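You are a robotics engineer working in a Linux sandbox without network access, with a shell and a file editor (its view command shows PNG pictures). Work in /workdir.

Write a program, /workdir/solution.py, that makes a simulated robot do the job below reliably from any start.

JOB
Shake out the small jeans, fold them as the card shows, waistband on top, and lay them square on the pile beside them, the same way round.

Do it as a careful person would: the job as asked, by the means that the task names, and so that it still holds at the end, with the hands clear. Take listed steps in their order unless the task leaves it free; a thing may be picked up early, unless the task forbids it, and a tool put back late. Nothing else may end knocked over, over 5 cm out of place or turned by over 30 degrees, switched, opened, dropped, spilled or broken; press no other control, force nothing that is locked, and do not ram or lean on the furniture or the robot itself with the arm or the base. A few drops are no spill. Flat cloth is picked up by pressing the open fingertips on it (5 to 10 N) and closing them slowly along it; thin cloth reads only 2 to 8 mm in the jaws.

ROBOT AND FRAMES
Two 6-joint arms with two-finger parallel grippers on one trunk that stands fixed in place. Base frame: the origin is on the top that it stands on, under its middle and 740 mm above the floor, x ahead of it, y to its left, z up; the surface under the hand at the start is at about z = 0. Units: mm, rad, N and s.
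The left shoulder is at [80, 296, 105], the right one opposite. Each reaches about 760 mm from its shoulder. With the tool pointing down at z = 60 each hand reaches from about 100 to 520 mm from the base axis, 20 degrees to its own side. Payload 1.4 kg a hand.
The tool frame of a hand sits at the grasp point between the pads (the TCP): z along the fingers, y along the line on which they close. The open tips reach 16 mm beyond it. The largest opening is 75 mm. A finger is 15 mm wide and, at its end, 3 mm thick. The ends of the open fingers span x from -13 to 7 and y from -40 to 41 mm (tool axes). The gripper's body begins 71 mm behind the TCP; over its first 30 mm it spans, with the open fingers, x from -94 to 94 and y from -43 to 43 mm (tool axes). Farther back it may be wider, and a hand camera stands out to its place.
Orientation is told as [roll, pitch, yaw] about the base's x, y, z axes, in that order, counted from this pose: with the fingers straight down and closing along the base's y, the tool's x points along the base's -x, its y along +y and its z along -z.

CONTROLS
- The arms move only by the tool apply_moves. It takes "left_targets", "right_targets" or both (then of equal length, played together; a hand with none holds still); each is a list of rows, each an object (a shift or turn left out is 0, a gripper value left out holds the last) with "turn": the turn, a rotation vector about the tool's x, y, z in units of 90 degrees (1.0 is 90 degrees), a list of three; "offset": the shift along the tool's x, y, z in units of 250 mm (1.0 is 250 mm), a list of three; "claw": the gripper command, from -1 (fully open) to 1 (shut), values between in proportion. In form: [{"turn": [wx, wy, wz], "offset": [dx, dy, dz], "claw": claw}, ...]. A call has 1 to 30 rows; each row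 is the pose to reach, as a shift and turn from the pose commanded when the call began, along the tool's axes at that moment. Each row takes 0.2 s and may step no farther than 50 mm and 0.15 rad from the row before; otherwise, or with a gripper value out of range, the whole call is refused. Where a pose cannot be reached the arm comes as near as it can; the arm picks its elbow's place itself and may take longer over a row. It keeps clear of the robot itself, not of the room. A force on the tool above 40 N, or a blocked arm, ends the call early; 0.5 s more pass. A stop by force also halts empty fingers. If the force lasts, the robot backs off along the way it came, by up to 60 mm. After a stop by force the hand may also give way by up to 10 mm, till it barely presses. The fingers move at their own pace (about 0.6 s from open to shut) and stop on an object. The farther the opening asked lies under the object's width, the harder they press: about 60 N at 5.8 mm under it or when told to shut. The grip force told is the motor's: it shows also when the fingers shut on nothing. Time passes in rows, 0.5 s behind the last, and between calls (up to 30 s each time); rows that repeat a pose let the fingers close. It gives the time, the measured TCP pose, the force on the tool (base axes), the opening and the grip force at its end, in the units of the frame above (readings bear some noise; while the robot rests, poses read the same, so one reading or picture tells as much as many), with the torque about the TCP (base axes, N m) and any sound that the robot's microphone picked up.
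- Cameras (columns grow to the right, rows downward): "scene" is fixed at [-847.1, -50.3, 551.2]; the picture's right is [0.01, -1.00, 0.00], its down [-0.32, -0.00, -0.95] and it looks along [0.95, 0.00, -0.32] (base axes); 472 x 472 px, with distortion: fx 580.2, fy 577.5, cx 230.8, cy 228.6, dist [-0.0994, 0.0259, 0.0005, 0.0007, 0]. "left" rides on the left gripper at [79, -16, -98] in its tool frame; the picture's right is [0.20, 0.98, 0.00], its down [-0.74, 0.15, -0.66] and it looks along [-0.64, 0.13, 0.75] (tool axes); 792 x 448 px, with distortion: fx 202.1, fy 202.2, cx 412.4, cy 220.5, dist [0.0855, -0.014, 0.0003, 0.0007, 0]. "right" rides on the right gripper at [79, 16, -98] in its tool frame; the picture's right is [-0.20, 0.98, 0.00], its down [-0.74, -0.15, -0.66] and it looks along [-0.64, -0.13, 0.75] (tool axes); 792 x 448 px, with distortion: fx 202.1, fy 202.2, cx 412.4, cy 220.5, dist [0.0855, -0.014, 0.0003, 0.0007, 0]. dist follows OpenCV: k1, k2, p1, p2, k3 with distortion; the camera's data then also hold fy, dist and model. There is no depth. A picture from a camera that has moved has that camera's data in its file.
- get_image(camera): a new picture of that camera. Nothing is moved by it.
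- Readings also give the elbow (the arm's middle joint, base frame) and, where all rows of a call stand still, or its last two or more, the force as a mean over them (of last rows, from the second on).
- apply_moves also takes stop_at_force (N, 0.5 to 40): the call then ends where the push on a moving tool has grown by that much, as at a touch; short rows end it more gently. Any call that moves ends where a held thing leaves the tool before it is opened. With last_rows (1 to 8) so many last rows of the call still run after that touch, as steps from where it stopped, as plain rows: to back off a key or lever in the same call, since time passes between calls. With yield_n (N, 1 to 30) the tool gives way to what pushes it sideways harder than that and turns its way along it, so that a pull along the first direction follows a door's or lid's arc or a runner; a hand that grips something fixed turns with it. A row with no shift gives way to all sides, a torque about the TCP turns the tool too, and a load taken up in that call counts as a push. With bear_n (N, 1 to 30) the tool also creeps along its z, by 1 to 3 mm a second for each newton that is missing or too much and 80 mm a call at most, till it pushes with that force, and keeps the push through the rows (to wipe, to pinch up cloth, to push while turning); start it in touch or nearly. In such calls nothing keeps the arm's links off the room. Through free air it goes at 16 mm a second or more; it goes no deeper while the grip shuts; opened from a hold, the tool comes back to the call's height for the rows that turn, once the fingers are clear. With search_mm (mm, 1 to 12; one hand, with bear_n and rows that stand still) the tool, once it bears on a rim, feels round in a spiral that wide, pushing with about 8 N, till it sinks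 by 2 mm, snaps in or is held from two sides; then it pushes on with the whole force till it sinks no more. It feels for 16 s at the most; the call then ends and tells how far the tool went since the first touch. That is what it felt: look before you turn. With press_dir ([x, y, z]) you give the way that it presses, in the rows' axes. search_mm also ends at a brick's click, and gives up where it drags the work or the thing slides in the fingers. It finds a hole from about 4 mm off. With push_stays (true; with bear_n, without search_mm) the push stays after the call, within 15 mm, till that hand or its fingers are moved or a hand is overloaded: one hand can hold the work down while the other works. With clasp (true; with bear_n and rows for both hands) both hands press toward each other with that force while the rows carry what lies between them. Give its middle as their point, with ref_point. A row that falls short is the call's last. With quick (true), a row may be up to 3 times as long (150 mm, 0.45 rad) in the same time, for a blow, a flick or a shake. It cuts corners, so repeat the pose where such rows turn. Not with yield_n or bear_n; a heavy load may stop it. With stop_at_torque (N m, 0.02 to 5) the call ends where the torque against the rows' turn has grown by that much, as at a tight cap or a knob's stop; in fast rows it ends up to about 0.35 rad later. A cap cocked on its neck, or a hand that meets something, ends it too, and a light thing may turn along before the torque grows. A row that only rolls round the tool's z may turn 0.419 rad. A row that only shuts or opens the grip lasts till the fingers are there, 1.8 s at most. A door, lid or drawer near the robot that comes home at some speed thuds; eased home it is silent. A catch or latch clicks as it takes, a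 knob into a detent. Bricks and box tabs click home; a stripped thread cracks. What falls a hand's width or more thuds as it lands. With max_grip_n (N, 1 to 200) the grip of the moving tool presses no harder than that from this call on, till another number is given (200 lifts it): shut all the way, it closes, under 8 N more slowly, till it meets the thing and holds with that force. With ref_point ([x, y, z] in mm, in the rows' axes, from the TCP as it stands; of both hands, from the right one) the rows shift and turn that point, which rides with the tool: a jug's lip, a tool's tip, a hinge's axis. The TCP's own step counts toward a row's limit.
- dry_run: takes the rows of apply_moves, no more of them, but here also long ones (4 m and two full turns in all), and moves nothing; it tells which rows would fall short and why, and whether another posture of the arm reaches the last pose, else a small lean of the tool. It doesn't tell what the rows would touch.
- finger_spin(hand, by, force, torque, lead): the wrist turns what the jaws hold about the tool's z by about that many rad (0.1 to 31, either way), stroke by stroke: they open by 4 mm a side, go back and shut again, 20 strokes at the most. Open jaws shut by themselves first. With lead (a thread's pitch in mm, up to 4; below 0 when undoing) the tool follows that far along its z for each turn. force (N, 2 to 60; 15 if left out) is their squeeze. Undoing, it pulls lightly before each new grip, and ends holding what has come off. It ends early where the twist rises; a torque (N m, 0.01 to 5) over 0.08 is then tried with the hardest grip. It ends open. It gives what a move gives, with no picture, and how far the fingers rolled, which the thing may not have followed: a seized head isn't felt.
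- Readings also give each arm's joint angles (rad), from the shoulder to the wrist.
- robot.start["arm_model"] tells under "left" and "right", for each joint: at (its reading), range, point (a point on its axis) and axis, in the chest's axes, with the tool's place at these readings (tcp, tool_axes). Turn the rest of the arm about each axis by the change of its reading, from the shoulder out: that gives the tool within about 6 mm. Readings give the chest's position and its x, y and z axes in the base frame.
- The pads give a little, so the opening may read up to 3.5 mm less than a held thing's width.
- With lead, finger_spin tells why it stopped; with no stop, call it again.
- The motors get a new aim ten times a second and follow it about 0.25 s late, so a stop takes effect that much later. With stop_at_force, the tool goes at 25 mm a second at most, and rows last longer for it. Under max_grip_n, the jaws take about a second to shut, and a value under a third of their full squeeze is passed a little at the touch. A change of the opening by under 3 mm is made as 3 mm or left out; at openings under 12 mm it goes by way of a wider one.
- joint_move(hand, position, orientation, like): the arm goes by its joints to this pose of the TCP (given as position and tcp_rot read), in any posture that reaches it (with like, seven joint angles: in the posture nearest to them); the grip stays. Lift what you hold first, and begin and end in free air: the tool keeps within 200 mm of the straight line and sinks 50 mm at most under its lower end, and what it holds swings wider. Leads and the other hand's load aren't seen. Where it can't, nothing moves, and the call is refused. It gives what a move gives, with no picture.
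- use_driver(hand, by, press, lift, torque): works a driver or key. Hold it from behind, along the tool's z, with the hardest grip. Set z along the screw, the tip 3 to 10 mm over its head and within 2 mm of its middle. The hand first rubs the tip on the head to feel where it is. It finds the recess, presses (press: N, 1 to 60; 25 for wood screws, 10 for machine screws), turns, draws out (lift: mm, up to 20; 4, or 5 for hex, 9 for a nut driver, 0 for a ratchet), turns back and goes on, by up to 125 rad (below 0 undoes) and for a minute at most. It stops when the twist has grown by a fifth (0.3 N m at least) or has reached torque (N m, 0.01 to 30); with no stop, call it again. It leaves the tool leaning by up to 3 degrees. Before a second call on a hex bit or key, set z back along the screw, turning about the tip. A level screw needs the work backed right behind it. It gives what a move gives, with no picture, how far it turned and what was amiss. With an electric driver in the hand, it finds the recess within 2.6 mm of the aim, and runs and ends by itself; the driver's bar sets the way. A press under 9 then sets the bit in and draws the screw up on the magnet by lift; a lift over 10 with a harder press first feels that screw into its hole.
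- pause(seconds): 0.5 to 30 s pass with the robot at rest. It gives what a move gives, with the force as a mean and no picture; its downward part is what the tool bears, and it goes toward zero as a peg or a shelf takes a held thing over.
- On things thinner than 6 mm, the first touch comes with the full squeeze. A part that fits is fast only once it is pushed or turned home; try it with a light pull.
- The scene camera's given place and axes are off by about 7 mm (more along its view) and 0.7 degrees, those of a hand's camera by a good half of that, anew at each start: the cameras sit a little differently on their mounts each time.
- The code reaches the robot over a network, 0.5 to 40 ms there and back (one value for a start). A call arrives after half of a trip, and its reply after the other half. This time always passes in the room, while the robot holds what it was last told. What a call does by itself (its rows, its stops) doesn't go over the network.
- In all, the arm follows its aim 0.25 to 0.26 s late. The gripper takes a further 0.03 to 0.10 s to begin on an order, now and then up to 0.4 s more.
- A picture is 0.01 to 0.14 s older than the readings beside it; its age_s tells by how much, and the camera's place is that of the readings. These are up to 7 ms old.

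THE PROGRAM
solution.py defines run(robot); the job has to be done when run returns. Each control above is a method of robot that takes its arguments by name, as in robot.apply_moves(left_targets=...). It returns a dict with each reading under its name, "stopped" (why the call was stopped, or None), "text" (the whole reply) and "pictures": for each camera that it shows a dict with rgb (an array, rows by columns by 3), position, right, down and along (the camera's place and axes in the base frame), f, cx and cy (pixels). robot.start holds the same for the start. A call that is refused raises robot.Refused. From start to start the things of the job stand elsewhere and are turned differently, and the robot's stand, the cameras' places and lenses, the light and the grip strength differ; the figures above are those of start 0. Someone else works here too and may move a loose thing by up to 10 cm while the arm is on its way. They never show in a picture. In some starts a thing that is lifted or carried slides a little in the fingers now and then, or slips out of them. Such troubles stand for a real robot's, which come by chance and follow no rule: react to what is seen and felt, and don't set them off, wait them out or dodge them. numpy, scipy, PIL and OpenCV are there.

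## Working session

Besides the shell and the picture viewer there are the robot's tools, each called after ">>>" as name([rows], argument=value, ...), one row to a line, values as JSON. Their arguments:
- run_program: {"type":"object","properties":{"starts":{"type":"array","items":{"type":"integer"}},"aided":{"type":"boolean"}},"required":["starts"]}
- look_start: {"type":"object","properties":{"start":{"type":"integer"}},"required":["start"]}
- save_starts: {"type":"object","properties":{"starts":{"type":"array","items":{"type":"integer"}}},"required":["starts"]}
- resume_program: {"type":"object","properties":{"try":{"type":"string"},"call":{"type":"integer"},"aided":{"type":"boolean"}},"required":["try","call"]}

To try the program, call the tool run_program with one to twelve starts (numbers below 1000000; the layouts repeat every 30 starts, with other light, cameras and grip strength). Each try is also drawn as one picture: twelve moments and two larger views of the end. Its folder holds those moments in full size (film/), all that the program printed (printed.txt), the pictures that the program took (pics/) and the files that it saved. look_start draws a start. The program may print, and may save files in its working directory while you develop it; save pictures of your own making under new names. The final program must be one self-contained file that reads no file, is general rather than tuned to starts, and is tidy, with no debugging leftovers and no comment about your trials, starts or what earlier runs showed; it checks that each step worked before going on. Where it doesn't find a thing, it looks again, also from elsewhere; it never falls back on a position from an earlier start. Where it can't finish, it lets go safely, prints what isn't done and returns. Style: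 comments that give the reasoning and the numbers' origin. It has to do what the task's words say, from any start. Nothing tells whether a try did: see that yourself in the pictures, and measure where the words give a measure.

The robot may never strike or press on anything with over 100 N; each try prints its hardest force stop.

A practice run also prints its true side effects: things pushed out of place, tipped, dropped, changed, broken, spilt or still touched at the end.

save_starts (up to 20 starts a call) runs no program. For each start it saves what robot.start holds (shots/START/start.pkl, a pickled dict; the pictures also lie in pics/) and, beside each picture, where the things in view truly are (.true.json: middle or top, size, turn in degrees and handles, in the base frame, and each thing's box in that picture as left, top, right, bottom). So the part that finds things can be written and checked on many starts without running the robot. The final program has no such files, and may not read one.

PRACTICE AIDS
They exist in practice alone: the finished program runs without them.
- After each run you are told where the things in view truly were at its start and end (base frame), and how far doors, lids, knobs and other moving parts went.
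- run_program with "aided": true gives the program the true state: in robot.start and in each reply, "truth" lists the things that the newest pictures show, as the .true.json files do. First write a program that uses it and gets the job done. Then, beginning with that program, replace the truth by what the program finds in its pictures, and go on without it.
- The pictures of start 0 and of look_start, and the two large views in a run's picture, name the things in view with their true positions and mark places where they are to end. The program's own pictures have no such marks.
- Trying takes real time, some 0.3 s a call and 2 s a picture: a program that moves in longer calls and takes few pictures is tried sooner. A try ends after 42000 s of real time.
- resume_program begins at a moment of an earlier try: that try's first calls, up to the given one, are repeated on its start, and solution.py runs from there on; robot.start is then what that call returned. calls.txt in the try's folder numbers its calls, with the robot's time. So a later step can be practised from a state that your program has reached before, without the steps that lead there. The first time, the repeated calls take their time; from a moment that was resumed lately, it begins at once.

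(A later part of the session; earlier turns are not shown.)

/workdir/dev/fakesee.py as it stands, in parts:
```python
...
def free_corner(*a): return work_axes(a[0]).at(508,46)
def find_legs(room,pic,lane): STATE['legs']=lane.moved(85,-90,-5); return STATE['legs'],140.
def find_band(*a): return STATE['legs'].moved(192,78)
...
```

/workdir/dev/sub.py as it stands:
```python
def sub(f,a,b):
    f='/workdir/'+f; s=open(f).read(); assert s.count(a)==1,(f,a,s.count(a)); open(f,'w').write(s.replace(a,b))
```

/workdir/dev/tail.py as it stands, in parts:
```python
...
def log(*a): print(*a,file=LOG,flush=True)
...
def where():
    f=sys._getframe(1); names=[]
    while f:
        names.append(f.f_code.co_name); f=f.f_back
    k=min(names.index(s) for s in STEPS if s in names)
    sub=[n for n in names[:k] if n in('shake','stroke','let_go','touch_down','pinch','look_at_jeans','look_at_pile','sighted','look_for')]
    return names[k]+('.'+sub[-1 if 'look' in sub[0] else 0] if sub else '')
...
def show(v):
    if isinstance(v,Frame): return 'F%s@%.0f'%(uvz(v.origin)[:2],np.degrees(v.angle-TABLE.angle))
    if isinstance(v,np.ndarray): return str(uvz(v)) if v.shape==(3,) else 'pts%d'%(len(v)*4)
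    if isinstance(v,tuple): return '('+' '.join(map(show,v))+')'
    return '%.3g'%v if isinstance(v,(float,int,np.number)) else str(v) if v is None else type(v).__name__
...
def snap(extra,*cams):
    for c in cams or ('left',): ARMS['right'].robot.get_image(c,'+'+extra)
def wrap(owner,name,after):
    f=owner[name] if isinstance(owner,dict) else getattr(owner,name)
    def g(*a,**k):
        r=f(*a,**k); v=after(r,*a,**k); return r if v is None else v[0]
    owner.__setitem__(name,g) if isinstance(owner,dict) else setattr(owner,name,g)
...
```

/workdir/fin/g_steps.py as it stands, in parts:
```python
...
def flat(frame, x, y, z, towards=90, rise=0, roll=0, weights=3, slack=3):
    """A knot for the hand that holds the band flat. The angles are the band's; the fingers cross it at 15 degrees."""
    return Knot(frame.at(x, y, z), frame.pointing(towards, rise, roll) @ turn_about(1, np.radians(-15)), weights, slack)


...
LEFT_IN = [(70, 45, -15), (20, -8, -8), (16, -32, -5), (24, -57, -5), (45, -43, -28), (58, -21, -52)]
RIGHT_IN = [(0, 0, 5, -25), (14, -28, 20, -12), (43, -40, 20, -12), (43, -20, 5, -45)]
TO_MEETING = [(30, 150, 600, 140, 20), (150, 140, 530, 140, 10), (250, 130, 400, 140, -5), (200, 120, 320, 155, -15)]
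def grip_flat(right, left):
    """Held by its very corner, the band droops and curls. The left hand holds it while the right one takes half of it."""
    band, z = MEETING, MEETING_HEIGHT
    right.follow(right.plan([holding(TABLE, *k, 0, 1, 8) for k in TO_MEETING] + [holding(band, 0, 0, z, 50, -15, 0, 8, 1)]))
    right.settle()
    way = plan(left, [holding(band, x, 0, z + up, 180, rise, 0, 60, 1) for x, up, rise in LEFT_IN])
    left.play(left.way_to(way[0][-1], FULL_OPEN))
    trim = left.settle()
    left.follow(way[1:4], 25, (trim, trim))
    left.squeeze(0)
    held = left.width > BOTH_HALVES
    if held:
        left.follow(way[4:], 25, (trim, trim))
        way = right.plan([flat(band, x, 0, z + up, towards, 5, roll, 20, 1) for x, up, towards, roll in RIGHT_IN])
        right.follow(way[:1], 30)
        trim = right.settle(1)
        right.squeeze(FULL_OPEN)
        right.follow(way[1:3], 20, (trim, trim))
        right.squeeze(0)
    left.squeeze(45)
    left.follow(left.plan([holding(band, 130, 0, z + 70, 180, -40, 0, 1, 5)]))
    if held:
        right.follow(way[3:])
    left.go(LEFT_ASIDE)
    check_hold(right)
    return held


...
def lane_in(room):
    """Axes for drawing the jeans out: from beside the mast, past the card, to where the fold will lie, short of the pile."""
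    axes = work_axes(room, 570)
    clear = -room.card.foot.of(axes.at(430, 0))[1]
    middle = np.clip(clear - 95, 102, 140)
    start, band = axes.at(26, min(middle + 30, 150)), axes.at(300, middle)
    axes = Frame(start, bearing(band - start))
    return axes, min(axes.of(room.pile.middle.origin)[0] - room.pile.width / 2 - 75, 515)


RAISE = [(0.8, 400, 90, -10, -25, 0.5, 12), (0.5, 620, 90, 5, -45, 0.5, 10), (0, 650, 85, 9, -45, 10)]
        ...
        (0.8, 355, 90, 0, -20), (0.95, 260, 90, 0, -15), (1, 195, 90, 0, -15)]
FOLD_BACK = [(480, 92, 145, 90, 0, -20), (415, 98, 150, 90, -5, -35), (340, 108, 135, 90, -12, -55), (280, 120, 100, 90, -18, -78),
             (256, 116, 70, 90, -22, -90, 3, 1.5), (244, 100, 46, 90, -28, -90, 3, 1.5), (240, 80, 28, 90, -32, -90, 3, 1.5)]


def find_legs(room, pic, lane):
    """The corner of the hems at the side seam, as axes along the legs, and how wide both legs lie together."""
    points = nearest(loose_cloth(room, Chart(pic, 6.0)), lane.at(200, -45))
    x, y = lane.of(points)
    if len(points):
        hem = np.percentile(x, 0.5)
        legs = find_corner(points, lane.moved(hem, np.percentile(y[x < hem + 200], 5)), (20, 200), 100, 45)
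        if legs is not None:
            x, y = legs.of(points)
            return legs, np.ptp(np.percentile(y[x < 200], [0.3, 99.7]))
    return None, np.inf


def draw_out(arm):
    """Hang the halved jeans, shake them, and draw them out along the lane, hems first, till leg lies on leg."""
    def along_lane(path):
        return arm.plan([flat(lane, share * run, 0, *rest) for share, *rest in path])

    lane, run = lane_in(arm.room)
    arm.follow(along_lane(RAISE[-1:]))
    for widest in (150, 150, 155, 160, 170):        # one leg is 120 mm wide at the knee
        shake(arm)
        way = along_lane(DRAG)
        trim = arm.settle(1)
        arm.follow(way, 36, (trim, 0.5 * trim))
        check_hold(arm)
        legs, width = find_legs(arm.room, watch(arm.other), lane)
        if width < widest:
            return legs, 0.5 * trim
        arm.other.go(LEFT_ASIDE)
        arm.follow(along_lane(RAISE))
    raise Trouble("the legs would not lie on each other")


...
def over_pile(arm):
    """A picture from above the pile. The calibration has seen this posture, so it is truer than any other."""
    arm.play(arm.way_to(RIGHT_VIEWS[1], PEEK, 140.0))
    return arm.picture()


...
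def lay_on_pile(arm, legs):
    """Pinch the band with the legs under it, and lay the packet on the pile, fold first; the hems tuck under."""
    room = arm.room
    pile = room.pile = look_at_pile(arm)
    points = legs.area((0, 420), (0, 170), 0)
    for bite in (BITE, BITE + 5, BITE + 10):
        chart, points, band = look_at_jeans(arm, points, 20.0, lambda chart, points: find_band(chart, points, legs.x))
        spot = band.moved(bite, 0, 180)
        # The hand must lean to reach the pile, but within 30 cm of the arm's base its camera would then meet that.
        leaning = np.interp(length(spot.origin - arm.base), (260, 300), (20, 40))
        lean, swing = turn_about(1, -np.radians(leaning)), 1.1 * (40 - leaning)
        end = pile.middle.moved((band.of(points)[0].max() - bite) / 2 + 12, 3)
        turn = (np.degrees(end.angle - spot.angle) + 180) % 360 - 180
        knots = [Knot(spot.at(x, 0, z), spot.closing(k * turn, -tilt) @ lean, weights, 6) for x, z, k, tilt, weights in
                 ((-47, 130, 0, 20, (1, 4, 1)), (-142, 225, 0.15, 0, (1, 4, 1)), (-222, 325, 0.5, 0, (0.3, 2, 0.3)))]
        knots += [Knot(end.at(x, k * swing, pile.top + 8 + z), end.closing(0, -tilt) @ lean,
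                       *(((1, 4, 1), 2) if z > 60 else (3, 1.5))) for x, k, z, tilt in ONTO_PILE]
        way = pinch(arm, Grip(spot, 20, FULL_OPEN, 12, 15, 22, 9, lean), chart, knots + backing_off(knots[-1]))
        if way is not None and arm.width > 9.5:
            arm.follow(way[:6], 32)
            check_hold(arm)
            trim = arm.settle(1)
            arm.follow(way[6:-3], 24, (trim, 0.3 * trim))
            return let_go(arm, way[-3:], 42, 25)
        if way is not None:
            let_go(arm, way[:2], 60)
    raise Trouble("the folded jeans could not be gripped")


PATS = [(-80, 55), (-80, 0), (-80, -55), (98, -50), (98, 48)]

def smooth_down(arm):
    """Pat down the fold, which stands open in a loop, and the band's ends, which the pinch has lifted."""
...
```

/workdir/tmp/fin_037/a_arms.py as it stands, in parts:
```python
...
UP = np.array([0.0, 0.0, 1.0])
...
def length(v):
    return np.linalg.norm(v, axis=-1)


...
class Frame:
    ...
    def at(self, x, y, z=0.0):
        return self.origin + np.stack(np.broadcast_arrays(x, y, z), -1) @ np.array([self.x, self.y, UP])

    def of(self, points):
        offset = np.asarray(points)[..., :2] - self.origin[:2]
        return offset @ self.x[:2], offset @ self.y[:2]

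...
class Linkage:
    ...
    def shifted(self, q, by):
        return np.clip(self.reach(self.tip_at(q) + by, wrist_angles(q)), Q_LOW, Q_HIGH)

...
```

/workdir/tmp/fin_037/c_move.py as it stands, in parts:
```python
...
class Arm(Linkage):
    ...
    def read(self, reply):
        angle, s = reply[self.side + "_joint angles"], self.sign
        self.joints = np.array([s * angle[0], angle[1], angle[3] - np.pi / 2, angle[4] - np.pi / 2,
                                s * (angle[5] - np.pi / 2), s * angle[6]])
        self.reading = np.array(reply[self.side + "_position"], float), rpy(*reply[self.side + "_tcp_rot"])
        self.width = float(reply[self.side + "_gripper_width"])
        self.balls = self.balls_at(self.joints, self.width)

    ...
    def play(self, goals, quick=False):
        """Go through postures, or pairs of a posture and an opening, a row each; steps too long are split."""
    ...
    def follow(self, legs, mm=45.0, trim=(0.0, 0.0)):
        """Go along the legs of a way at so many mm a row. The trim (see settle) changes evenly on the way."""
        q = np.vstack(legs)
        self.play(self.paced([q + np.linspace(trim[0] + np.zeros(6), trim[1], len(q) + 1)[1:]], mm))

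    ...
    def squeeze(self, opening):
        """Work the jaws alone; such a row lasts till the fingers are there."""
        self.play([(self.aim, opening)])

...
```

View /workdir/tmp/a.png

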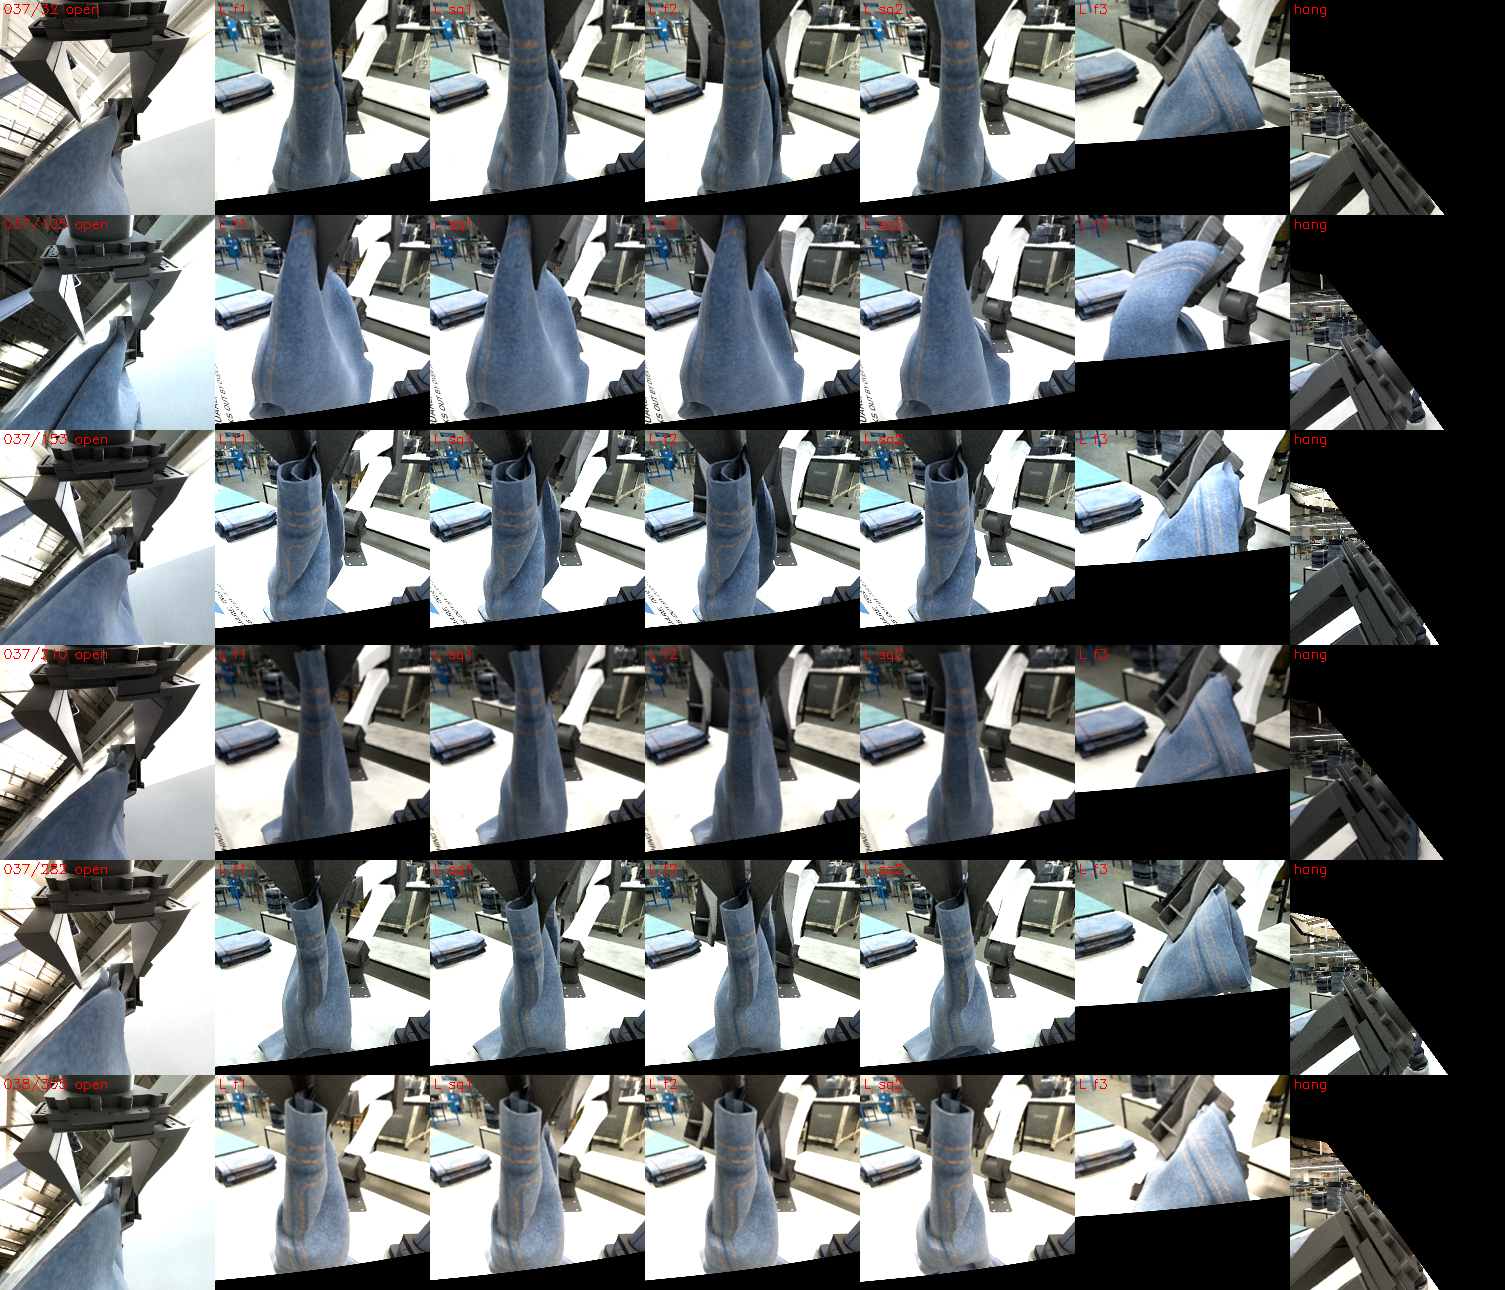

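```bash
cd /workdir; cp -r fin tmp/fin_038; cat dev/sub.py; python3 - <<'E'
exec(open('/workdir/dev/sub.py').read())
f='/workdir/fin/g_steps.py'
s=open(f).read()
def rep(a,b):
    global s
    assert s.count(a)==1,(s.count(a),a); s=s.replace(a,b)
rep("RIGHT_IN = [(0, 0, 5, -25), (14, -28, 20, -12), (43, -40, 20, -12), (43, -20, 5, -45)]",
    "RIGHT_IN = [(0, 0, 0, 5, -25), (14, 10, -28, 24, -10), (43, 10, -40, 24, -10), (43, 0, -40, 20, -12), (43, 0, -20, 5, -45)]")
rep("[flat(band, x, 0, z + up, towards, 5, roll, 20, 1) for x, up, towards, roll in RIGHT_IN]","[flat(band, x, y, z + up, towards, 5, roll, 20, 1) for x, y, up, towards, roll in RIGHT_IN]")
rep("""        right.follow(way[1:3], 20, (trim, trim))
        right.squeeze(0)
""","""        right.follow(way[1:4], 20, (trim, trim))
        right.squeeze(0)
        if right.width > 12:        # a finger is 15 mm wide: the jaws have caught one of the left hand's
            right.play([(right.aim, 45), right.shifted(right.aim, -6 * band.x - 8 * UP)])
            right.squeeze(0)
""")
rep("        right.follow(way[3:])\n    left.go","        right.follow(way[4:])\n    left.go")
rep("np.clip(clear - 95, 102, 140)","np.clip(clear - 88, 108, 150)")
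rep("""[(480, 92, 145, 90, 0, -20), (415, 98, 150, 90, -5, -35), (340, 108, 135, 90, -12, -55), (280, 120, 100, 90, -18, -78),
             (256, 116, 70, 90, -22, -90, 3, 1.5), (244, 100, 46, 90, -28, -90, 3, 1.5), (240, 80, 28, 90, -32, -90, 3, 1.5)]""",
"""[(480, 92, 145, 90, 0, -20), (415, 100, 150, 90, -5, -35), (338, 112, 135, 90, -12, -55), (276, 124, 100, 90, -18, -78),
             (251, 121, 70, 90, -22, -90, 3, 1.5), (239, 106, 46, 90, -28, -90, 3, 1.5), (235, 86, 28, 90, -32, -90, 3, 1.5)]""")
rep('''def draw_out(arm):''','''def wanted_shift(room, legs):
    """How much nearer the card the legs should lie: the last pinch needs room before the arm's base."""
    needed = (PINCH_ROOM + 15 - legs.at(180, 80)[0]) / legs.y[0]
    x, y = room.card.foot.of(legs.at([0, 180, 400], [110, 160, 155]))       # the far edge, once the waist is laid back
    return min(max(needed, 0), -y[abs(x) < room.card.half].max(initial=-60))


def draw_out(arm):''')
rep("def find_legs(room, pic, lane):","PINCH_ROOM = 285\n\n\ndef find_legs(room, pic, lane):")
rep("""    lane, run = lane_in(arm.room)
    arm.follow(along_lane(RAISE[-1:]))
    for widest in (150, 150, 155, 160, 170):        # one leg is 120 mm wide at the knee
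""","""    (lane, run), shift = lane_in(arm.room), 0.0
    arm.follow(along_lane(RAISE[-1:]))
    for leeway in (0, 0, 3, 8, 14, 24):
""")
rep("flat(lane, share * run, 0, *rest)","flat(lane, share * run, shift, *rest)")
rep("""        if width < widest:
            return legs, 0.5 * trim
""","""        if width < 148 + leeway:        # one leg is 120 mm wide at the knee
            before, shift = shift, np.clip(shift + wanted_shift(arm.room, legs), -25, 55)
            if abs(shift - before) < 16 + 3 * leeway:
                return legs, 0.5 * trim
""")
rep("np.interp(length(spot.origin - arm.base), (260, 300), (20, 40))","np.interp(band.origin[0], (PINCH_ROOM - 30, PINCH_ROOM - 5), (20, 40))")
rep("PATS = [(-80, 55), (-80, 0), (-80, -55), (98, -50), (98, 48)]","PATS = [(-35, -55), (-80, -45), (-80, 45), (-30, 0), (30, -45), (98, -45), (98, 25)]")
open(f,'w').write(s)
E
cat > dev/x12.py <<'E'


wrap(Arm,'squeeze',lambda r,a,w:(log('SQ',a.side,w,a.width),snap('sq','left','right') if a.side=='right' else None)[3:] or None)
wrap(G,'wanted_shift',lambda r,*a:log('SEE wanted_shift',show(r)))
wrap(Arm,'settle',lambda r,a,*_:snap('over','right') if where()=='lay_on_pile' else None)
def after_run():
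    log('END',REC[-1]['truth']); a=ARMS['right']
    if REC[-1]['tag']!='inspect': return
    wrap(Arm,'play',lambda r,*a:snap('up') if where()=='smooth_down' else None); smooth_down(a); over_pile(a); log('END',REC[-1]['truth'])
_inspect=inspect
def inspect(a):
    try: _inspect(a)
    except Trouble as t: print(t)
E
sed -i "s/STATE\['legs'\]=lane.moved(85,-90,-5); return STATE\['legs'\],140./STATE['legs']=lane.moved(95,lane.of(ARMS['right'].tip)[1]-105,-5); return STATE['legs'],140./" dev/fakesee.py
bash dev/mk.sh tail x12; C=170 bash dev/dry.sh 3 23 | grep -v "survey\|peel\|take_corner\|spread\|join_c"
```

```text
def sub(f,a,b):
    f='/workdir/'+f; s=open(f).read(); assert s.count(a)==1,(f,a,s.count(a)); open(f,'w').write(s.replace(a,b))
the jeans stick out from the pile by 482 mm
the jeans stick out from the pile by 480 mm
== 3
  plan hoist gap [56] tip [0, 0, 0, 0, 0] turn ['3/2/3', '10/10/13', '9/14/14', '3/7/7', '2/1/2']
  plan grip_flat gap [107] tip [0, 0, 1, 0, 0, 0] turn ['1/2/2', '2/4/4', '6/5/5', '3/7/7', '3/7/7', '1/8/8']
  plan grip_flat gap [21] tip [0, 0, 0, 0, 0, 0] turn ['1/1/2', '1/0/1', '1/0/1', '3/0/3', '0/1/1', '2/1/2']
SQ left 0 7.0
  plan grip_flat gap [60] tip [0, 0, 0, 0, 0, 0] turn ['5/9/9', '2/4/5', '6/4/6', '4/2/4', '3/2/3', '3/1/3']
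SQ right 75.0 75.0
SQ right 0 7.0
SQ left 45 45.0
  plan grip_flat gap [17] tip [0, 0] turn ['1/1/1', '4/21/21']
  plan draw_out gap [88] tip [0, 0] turn ['5/2/5', '6/1/6']
  plan draw_out gap [20] tip [0, 0, 0, 0, 0, 0, 0, 0] turn ['3/2/2', '3/2/4', '4/2/3', '3/0/3', '1/3/3', '3/3/4', '6/2/6', '9/2/9']
  plan draw_out gap [46] tip [0, 0, 0, 0] turn ['2/1/2', '4/4/5', '1/8/8', '5/1/5']
  plan draw_out gap [33] tip [0, 0, 0, 0, 0, 0, 0, 0] turn ['3/2/3', '3/3/4', '2/2/2', '1/0/1', '1/2/2', '2/2/2', '5/1/5', '8/1/8']
  plan fold_waist_back gap [8] tip [0, 0, 0, 0, 0, 0, 0, 0] turn ['0/1/1', '18/17/22', '12/8/11', '2/1/2', '1/1/1', '4/3/2', '2/1/2', '2/1/2']
  plan fold_waist_back gap [22] tip [0, 0, 0, 0] turn ['1/4/4', '1/4/5', '7/5/5', '6/4/7']
  plan lay_on_pile.pinch gap [19] tip [0, 0, 0, 0, 0, 0, 0, 0, 0, 0, 0, 0, 0, 0, 0, 0, 0] turn ['4/0/4', '0/0/0', '0/0/0', '1/0/1', '1/1/1', '3/3/3', '1/5/6', '11/1/11', 
END {'name': 'small jeans', 'centre': [235.0, -140.0, 19.0], 'corners': [[75.0, -53.0, 20.0], [274.0, -428.0, 10.0], [368.0, -383.0, 9.0], [280.0, -20.0, 30.0]], 'top_z':
  plan smooth_down gap [35] tip [0, 0, 0, 0, 0, 0, 0, 0, 0, 0, 0, 0, 0, 0, 0, 0, 0, 0, 0, 0, 0] turn ['5/2/5', '1/1/1', '5/3/6', '3/2/3', '3/2/3', '4/2/4', '5/2/5', '12/4
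END {'name': 'small jeans', 'centre': [235.0, -140.0, 19.0], 'corners': [[75.0, -53.0, 20.0], [274.0, -428.0, 10.0], [368.0, -383.0, 9.0], [280.0, -20.0, 30.0]], 'top_z':
  move after_run r 11 t 193.7 cpu 0.0 wall 21 tip [732, 29, 346] err [0, 0, 0] F [1, -1, 0] w 14.0 
cpu 20.6
== 23
  plan hoist gap [56] tip [0, 0, 0, 0, 0] turn ['3/2/3', '10/10/13', '9/14/14', '3/7/7', '2/1/2']
  plan grip_flat gap [107] tip [0, 0, 1, 0, 0, 0] turn ['1/2/2', '2/4/4', '6/5/5', '3/7/7', '3/7/7', '1/8/8']
  plan grip_flat gap [59] tip [0, 0, 0, 0, 0, 0] turn ['1/1/2', '1/0/1', '1/0/1', '3/1/3', '0/1/1', '2/1/2']
SQ left 0 7.0
  plan grip_flat gap [60] tip [0, 0, 0, 0, 0, 0] turn ['5/9/9', '2/4/5', '6/4/6', '4/2/4', '3/2/3', '3/1/3']
SQ right 75.0 75.0
SQ right 0 7.0
SQ left 45 45.0
  plan grip_flat gap [17] tip [0, 0] turn ['1/1/1', '4/21/21']
  plan draw_out gap [90] tip [0, 0] turn ['5/2/5', '6/2/6']
  plan draw_out gap [24] tip [0, 0, 0, 0, 0, 0, 0, 0] turn ['3/2/2', '3/2/4', '3/2/3', '3/0/3', '1/3/3', '3/3/4', '6/2/6', '9/2/9']
  plan draw_out gap [45] tip [0, 0, 0, 0] turn ['3/1/2', '3/5/6', '1/8/8', '4/0/4']
  plan draw_out gap [34] tip [0, 0, 0, 0, 0, 0, 0, 0] turn ['3/2/3', '2/3/4', '3/2/2', '2/0/2', '1/2/2', '2/2/3', '5/2/5', '7/1/8']
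  plan fold_waist_back gap [9] tip [0, 0, 0, 0, 0, 0, 0, 0] turn ['1/1/1', '18/16/22', '11/7/11', '2/1/2', '1/1/1', '4/3/2', '2/1/2', '3/2/3']
  plan fold_waist_back gap [13] tip [0, 0, 0, 1] turn ['1/4/4', '1/4/4', '9/6/7', '9/6/8']
  plan lay_on_pile.pinch gap [21] tip [0, 0, 0, 0, 0, 0, 0, 0, 0, 0, 0, 0, 0, 0, 0, 0, 0] turn ['4/0/4', '0/0/0', '0/0/0', '1/0/1', '1/2/1', '3/3/3', '1/6/6', '10/1/10', 
END {'name': 'small jeans', 'centre': [217.0, -116.0, 19.0], 'corners': [[83.0, 8.0, 20.0], [184.0, -405.0, 10.0], [287.0, -384.0, 9.0], [290.0, -11.0, 30.0]], 'top_z': 7
  plan smooth_down gap [35] tip [0, 0, 0, 0, 0, 0, 0, 0, 0, 0, 0, 0, 0, 0, 0, 0, 0, 0, 0, 0, 0] turn ['5/2/5', '1/1/1', '5/3/6', '3/2/3', '3/2/3', '4/2/4', '5/2/5', '12/4
END {'name': 'small jeans', 'centre': [217.0, -116.0, 19.0], 'corners': [[83.0, 8.0, 20.0], [184.0, -405.0, 10.0], [287.0, -384.0, 9.0], [290.0, -11.0, 30.0]], 'top_z': 7
  move after_run r 11 t 194.7 cpu 0.0 wall 20 tip [732, 29, 346] err [0, 0, 0] F [1, -1, 0] w 14.0 
cpu 19
```

>>> run_program(starts=[32,83,105,153,174,200,210,229,261,282,341,352], aided=true)

```text
start 32: the program ran to its end; ended at 219 s after 153 calls; force stops 0; side effects: none; picture: runs/039_start32/film.png
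truly, at the start (base frame, mm): small jeans middle [198.0, -84.0, 19.0], its own corners (two of the hem, then the upper outer ends) [[123.0, -365.0, 10.0], [282.0, -135.0, 5.0], [270.0, -137.0, 8.0], [200.0, -41.0, 2.0]], the middle of its top edge [286.0, -42.0, 3.0], 39% lying open; folded small jeans middle [494.0, -481.0, 64.0], turned -45.0 degrees; folded small jeans middle [484.0, -484.0, 39.0], turned -44.0 degrees; folded small jeans middle [495.0, -481.0, 13.0], turned -46.0 degrees; jeans folding card middle [465.0, 30.0, 133.0], turned -46.0 degrees
truly, at the end (base frame, mm): small jeans middle [501.0, -475.0, 91.0], its own corners (two of the hem, then the upper outer ends) [[440.0, -467.0, 79.0], [436.0, -449.0, 81.0], [561.0, -385.0, 113.0], [552.0, -394.0, 101.0]], the middle of its top edge [635.0, -463.0, 88.0], 25% lying open; folded small jeans middle [494.0, -481.0, 64.0], turned -45.0 degrees; folded small jeans middle [484.0, -484.0, 39.0], turned -44.0 degrees; folded small jeans middle [495.0, -481.0, 13.0], turned -46.0 degrees; jeans folding card middle [465.0, 30.0, 133.0], turned -46.0 degrees

start 83: the program ran to its end; ended at 243 s after 165 calls; force stops 0; side effects: none; picture: runs/039_start83/film.png
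truly, at the start (base frame, mm): small jeans middle [217.0, -116.0, 19.0], its own corners (two of the hem, then the upper outer ends) [[184.0, -405.0, 10.0], [308.0, -154.0, 5.0], [296.0, -157.0, 8.0], [213.0, -73.0, 2.0]], the middle of its top edge [298.0, -62.0, 3.0], 39% lying open; folded small jeans middle [494.0, -481.0, 64.0], turned -45.0 degrees; folded small jeans middle [484.0, -484.0, 39.0], turned -44.0 degrees; jeans folding card middle [556.0, -111.0, 133.0], turned -32.0 degrees; folded small jeans middle [495.0, -481.0, 13.0], turned -46.0 degrees
truly, at the end (base frame, mm): small jeans middle [501.0, -487.0, 93.0], its own corners (two of the hem, then the upper outer ends) [[434.0, -484.0, 79.0], [439.0, -505.0, 79.0], [543.0, -386.0, 112.0], [546.0, -388.0, 99.0]], the middle of its top edge [625.0, -461.0, 106.0], 22% lying open; folded small jeans middle [494.0, -481.0, 64.0], turned -45.0 degrees; folded small jeans middle [484.0, -484.0, 39.0], turned -44.0 degrees; folded small jeans middle [495.0, -481.0, 13.0], turned -46.0 degrees

start 105: the program ran to its end; ended at 271 s after 181 calls; force stops 0; side effects: none; picture: runs/039_start105/film.png
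truly, at the start (base frame, mm): small jeans middle [214.0, -73.0, 19.0], its own corners (two of the hem, then the upper outer ends) [[195.0, -364.0, 10.0], [306.0, -107.0, 5.0], [295.0, -111.0, 8.0], [208.0, -31.0, 2.0]], the middle of its top edge [292.0, -16.0, 3.0], 39% lying open; folded small jeans middle [494.0, -481.0, 64.0], turned -45.0 degrees; folded small jeans middle [484.0, -484.0, 39.0], turned -44.0 degrees; folded small jeans middle [495.0, -481.0, 13.0], turned -46.0 degrees; jeans folding card middle [425.0, 17.0, 133.0], turned -55.0 degrees
truly, at the end (base frame, mm): small jeans middle [174.0, -100.0, 17.0], its own corners (two of the hem, then the upper outer ends) [[110.0, 119.0, 1.0], [132.0, 63.0, 1.0], [211.0, -147.0, 55.0], [198.0, -140.0, 51.0]], the middle of its top edge [310.0, -116.0, 25.0], 33% lying open; jeans folding card middle [437.0, 27.0, 133.0], turned -54.0 degrees; folded small jeans middle [494.0, -481.0, 64.0], turned -45.0 degrees; folded small jeans middle [484.0, -484.0, 39.0], turned -44.0 degrees; folded small jeans middle [495.0, -481.0, 13.0], turned -46.0 degrees
Not done: the jeans are not folded, nor laid square on the pile; the legs would not lie on each other.
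While letting go: the right arm was stopped (out of reach)

start 153: the program ran to its end; ended at 238 s after 166 calls; force stops 0; side effects: none; picture: runs/039_start153/film.png
truly, at the start (base frame, mm): small jeans middle [235.0, -140.0, 19.0], its own corners (two of the hem, then the upper outer ends) [[274.0, -428.0, 10.0], [332.0, -155.0, 5.0], [322.0, -161.0, 8.0], [221.0, -99.0, 2.0]], the middle of its top edge [300.0, -68.0, 3.0], 39% lying open; folded small jeans middle [494.0, -481.0, 64.0], turned -45.0 degrees; folded small jeans middle [484.0, -484.0, 39.0], turned -44.0 degrees; folded small jeans middle [495.0, -481.0, 13.0], turned -46.0 degrees; jeans folding card middle [386.0, 21.0, 133.0], turned -43.0 degrees
truly, at the end (base frame, mm): small jeans middle [498.0, -474.0, 91.0], its own corners (two of the hem, then the upper outer ends) [[449.0, -458.0, 79.0], [448.0, -466.0, 79.0], [565.0, -389.0, 115.0], [547.0, -388.0, 105.0]], the middle of its top edge [630.0, -463.0, 84.0], 24% lying open; folded small jeans middle [494.0, -481.0, 64.0], turned -45.0 degrees; folded small jeans middle [484.0, -484.0, 39.0], turned -44.0 degrees; folded small jeans middle [495.0, -481.0, 13.0], turned -46.0 degrees; jeans folding card middle [394.0, 30.0, 133.0], turned -41.0 degrees

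start 174: the program ran to its end; ended at 240 s after 164 calls; force stops 0; side effects: none; picture: runs/039_start174/film.png
truly, at the start (base frame, mm): small jeans middle [217.0, -162.0, 19.0], its own corners (two of the hem, then the upper outer ends) [[269.0, -448.0, 10.0], [316.0, -172.0, 5.0], [305.0, -179.0, 8.0], [201.0, -122.0, 2.0]], the middle of its top edge [279.0, -87.0, 3.0], 39% lying open; folded small jeans middle [494.0, -481.0, 64.0], turned -45.0 degrees; jeans folding card middle [530.0, -110.0, 133.0], turned -50.0 degrees; folded small jeans middle [484.0, -484.0, 39.0], turned -44.0 degrees; folded small jeans middle [495.0, -481.0, 13.0], turned -46.0 degrees
truly, at the end (base frame, mm): small jeans middle [496.0, -477.0, 92.0], its own corners (two of the hem, then the upper outer ends) [[452.0, -460.0, 79.0], [452.0, -485.0, 79.0], [569.0, -389.0, 117.0], [547.0, -388.0, 106.0]], the middle of its top edge [632.0, -464.0, 83.0], 23% lying open; folded small jeans middle [494.0, -481.0, 64.0], turned -45.0 degrees; folded small jeans middle [484.0, -484.0, 39.0], turned -44.0 degrees; folded small jeans middle [495.0, -481.0, 13.0], turned -46.0 degrees

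start 200: the program ran to its end; ended at 74 s after 47 calls; force stops 0; side effects: kid jeans is still touched; picture: runs/039_start200/film.png
truly, at the start (base frame, mm): small jeans middle [297.0, -219.0, 19.0], its own corners (two of the hem, then the upper outer ends) [[271.0, -509.0, 10.0], [389.0, -256.0, 5.0], [377.0, -259.0, 8.0], [292.0, -177.0, 2.0]], the middle of its top edge [377.0, -164.0, 3.0], 39% lying open; jeans folding card middle [536.0, -94.0, 133.0], turned -43.0 degrees; folded small jeans middle [529.0, -516.0, 64.0], turned -45.0 degrees; folded small jeans middle [520.0, -519.0, 39.0], turned -44.0 degrees; folded small jeans middle [531.0, -516.0, 13.0], turned -46.0 degrees
truly, at the end (base frame, mm): small jeans middle [212.0, -340.0, 18.0], its own corners (two of the hem, then the upper outer ends) [[271.0, -509.0, 11.0], [188.0, -482.0, 4.0], [180.0, -480.0, 7.0], [203.0, -348.0, 2.0]], the middle of its top edge [253.0, -418.0, 7.0], 44% lying open; jeans folding card middle [536.0, -94.0, 133.0], turned -43.0 degrees; folded small jeans middle [529.0, -516.0, 64.0], turned -45.0 degrees; folded small jeans middle [520.0, -519.0, 39.0], turned -44.0 degrees; folded small jeans middle [531.0, -516.0, 13.0], turned -46.0 degrees
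Not done: the jeans are not shaken out, nor folded, nor laid square on the pile; the waistband was not found.

start 210: the program ran to its end; ended at 234 s after 163 calls; force stops 0; side effects: none; picture: runs/039_start210/film.png
truly, at the start (base frame, mm): small jeans middle [211.0, -97.0, 19.0], its own corners (two of the hem, then the upper outer ends) [[241.0, -387.0, 9.0], [308.0, -116.0, 5.0], [297.0, -121.0, 8.0], [198.0, -57.0, 2.0]], the middle of its top edge [279.0, -27.0, 3.0], 39% lying open; folded small jeans middle [459.0, -445.0, 64.0], turned -45.0 degrees; folded small jeans middle [449.0, -448.0, 39.0], turned -44.0 degrees; folded small jeans middle [460.0, -445.0, 13.0], turned -46.0 degrees; jeans folding card middle [509.0, -61.0, 133.0], turned -51.0 degrees
truly, at the end (base frame, mm): small jeans middle [460.0, -442.0, 92.0], its own corners (two of the hem, then the upper outer ends) [[422.0, -405.0, 79.0], [413.0, -437.0, 79.0], [515.0, -355.0, 119.0], [508.0, -363.0, 103.0]], the middle of its top edge [589.0, -435.0, 90.0], 23% lying open; folded small jeans middle [459.0, -445.0, 64.0], turned -45.0 degrees; folded small jeans middle [449.0, -448.0, 39.0], turned -44.0 degrees; folded small jeans middle [460.0, -445.0, 13.0], turned -46.0 degrees; jeans folding card middle [509.0, -61.0, 133.0], turned -51.0 degrees

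start 229: the program ran to its end; ended at 237 s after 163 calls; force stops 0; side effects: none; picture: runs/039_start229/film.png
truly, at the start (base frame, mm): small jeans middle [221.0, -106.0, 19.0], its own corners (two of the hem, then the upper outer ends) [[202.0, -396.0, 10.0], [314.0, -140.0, 5.0], [302.0, -144.0, 8.0], [215.0, -63.0, 2.0]], the middle of its top edge [299.0, -48.0, 3.0], 39% lying open; folded small jeans middle [494.0, -481.0, 64.0], turned -45.0 degrees; folded small jeans middle [484.0, -484.0, 39.0], turned -44.0 degrees; jeans folding card middle [399.0, 42.0, 133.0], turned -39.0 degrees; folded small jeans middle [495.0, -481.0, 13.0], turned -46.0 degrees
truly, at the end (base frame, mm): small jeans middle [502.0, -481.0, 91.0], its own corners (two of the hem, then the upper outer ends) [[458.0, -467.0, 78.0], [446.0, -474.0, 80.0], [558.0, -386.0, 114.0], [532.0, -381.0, 105.0]], the middle of its top edge [627.0, -450.0, 82.0], 24% lying open; folded small jeans middle [494.0, -481.0, 64.0], turned -45.0 degrees; folded small jeans middle [484.0, -484.0, 39.0], turned -44.0 degrees; folded small jeans middle [495.0, -481.0, 13.0], turned -46.0 degrees; jeans folding card middle [399.0, 42.0, 133.0], turned -39.0 degrees

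start 261: the program ran to its end; ended at 259 s after 176 calls; force stops 0; side effects: none; picture: runs/039_start261/film.png
truly, at the start (base frame, mm): small jeans middle [201.0, -65.0, 19.0], its own corners (two of the hem, then the upper outer ends) [[181.0, -355.0, 9.0], [293.0, -100.0, 5.0], [282.0, -103.0, 8.0], [196.0, -22.0, 2.0]], the middle of its top edge [280.0, -8.0, 4.0], 39% lying open; folded small jeans middle [494.0, -481.0, 64.0], turned -45.0 degrees; jeans folding card middle [505.0, -97.0, 133.0], turned -45.0 degrees; folded small jeans middle [484.0, -484.0, 39.0], turned -44.0 degrees; folded small jeans middle [495.0, -481.0, 13.0], turned -46.0 degrees
truly, at the end (base frame, mm): small jeans middle [498.0, -490.0, 93.0], its own corners (two of the hem, then the upper outer ends) [[448.0, -480.0, 78.0], [439.0, -508.0, 79.0], [532.0, -387.0, 109.0], [511.0, -397.0, 104.0]], the middle of its top edge [610.0, -447.0, 87.0], 22% lying open; folded small jeans middle [494.0, -481.0, 64.0], turned -45.0 degrees; folded small jeans middle [484.0, -484.0, 39.0], turned -44.0 degrees; folded small jeans middle [495.0, -481.0, 13.0], turned -46.0 degrees

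start 282: the program ran to its end; ended at 220 s after 152 calls; force stops 0; side effects: none; picture: runs/039_start282/film.png
truly, at the start (base frame, mm): small jeans middle [217.0, -128.0, 19.0], its own corners (two of the hem, then the upper outer ends) [[225.0, -419.0, 10.0], [312.0, -153.0, 5.0], [301.0, -158.0, 8.0], [207.0, -86.0, 2.0]], the middle of its top edge [290.0, -63.0, 3.0], 39% lying open; folded small jeans middle [529.0, -516.0, 64.0], turned -45.0 degrees; folded small jeans middle [520.0, -519.0, 39.0], turned -44.0 degrees; folded small jeans middle [531.0, -516.0, 13.0], turned -46.0 degrees; jeans folding card middle [578.0, -46.0, 133.0], turned -45.0 degrees
truly, at the end (base frame, mm): small jeans middle [548.0, -520.0, 95.0], its own corners (two of the hem, then the upper outer ends) [[537.0, -500.0, 79.0], [546.0, -489.0, 82.0], [607.0, -427.0, 127.0], [601.0, -437.0, 113.0]], the middle of its top edge [669.0, -508.0, 89.0], 22% lying open; folded small jeans middle [529.0, -516.0, 64.0], turned -45.0 degrees; folded small jeans middle [520.0, -519.0, 39.0], turned -44.0 degrees; folded small jeans middle [531.0, -516.0, 13.0], turned -46.0 degrees

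start 341: the program ran to its end; ended at 246 s after 162 calls; force stops 0; side effects: none; picture: runs/039_start341/film.png
truly, at the start (base frame, mm): small jeans middle [210.0, -84.0, 19.0], its own corners (two of the hem, then the upper outer ends) [[161.0, -371.0, 10.0], [299.0, -128.0, 5.0], [287.0, -130.0, 8.0], [209.0, -41.0, 2.0]], the middle of its top edge [294.0, -35.0, 3.0], 39% lying open; folded small jeans middle [494.0, -481.0, 64.0], turned -45.0 degrees; jeans folding card middle [552.0, -133.0, 133.0], turned -48.0 degrees; folded small jeans middle [484.0, -484.0, 39.0], turned -44.0 degrees; folded small jeans middle [495.0, -481.0, 13.0], turned -46.0 degrees
truly, at the end (base frame, mm): small jeans middle [498.0, -474.0, 92.0], its own corners (two of the hem, then the upper outer ends) [[413.0, -461.0, 80.0], [408.0, -475.0, 82.0], [550.0, -367.0, 113.0], [558.0, -408.0, 97.0]], the middle of its top edge [633.0, -435.0, 86.0], 23% lying open; folded small jeans middle [494.0, -481.0, 64.0], turned -45.0 degrees; folded small jeans middle [484.0, -484.0, 39.0], turned -44.0 degrees; folded small jeans middle [495.0, -481.0, 13.0], turned -46.0 degrees
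the jeans stick out from the pile by 16 mm

start 352: the program ran to its end; ended at 246 s after 164 calls; force stops 0; side effects: none; picture: runs/039_start352/film.png
truly, at the start (base frame, mm): small jeans middle [228.0, -111.0, 19.0], its own corners (two of the hem, then the upper outer ends) [[234.0, -402.0, 10.0], [323.0, -138.0, 5.0], [312.0, -142.0, 8.0], [219.0, -70.0, 2.0]], the middle of its top edge [301.0, -47.0, 3.0], 39% lying open; folded small jeans middle [494.0, -481.0, 64.0], turned -45.0 degrees; folded small jeans middle [484.0, -484.0, 39.0], turned -44.0 degrees; jeans folding card middle [532.0, -91.0, 133.0], turned -49.0 degrees; folded small jeans middle [495.0, -481.0, 13.0], turned -46.0 degrees
truly, at the end (base frame, mm): small jeans middle [492.0, -478.0, 92.0], its own corners (two of the hem, then the upper outer ends) [[435.0, -480.0, 79.0], [432.0, -487.0, 79.0], [560.0, -385.0, 109.0], [553.0, -400.0, 100.0]], the middle of its top edge [627.0, -467.0, 93.0], 22% lying open; folded small jeans middle [494.0, -481.0, 64.0], turned -45.0 degrees; folded small jeans middle [484.0, -484.0, 39.0], turned -44.0 degrees; folded small jeans middle [495.0, -481.0, 13.0], turned -46.0 degrees
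```

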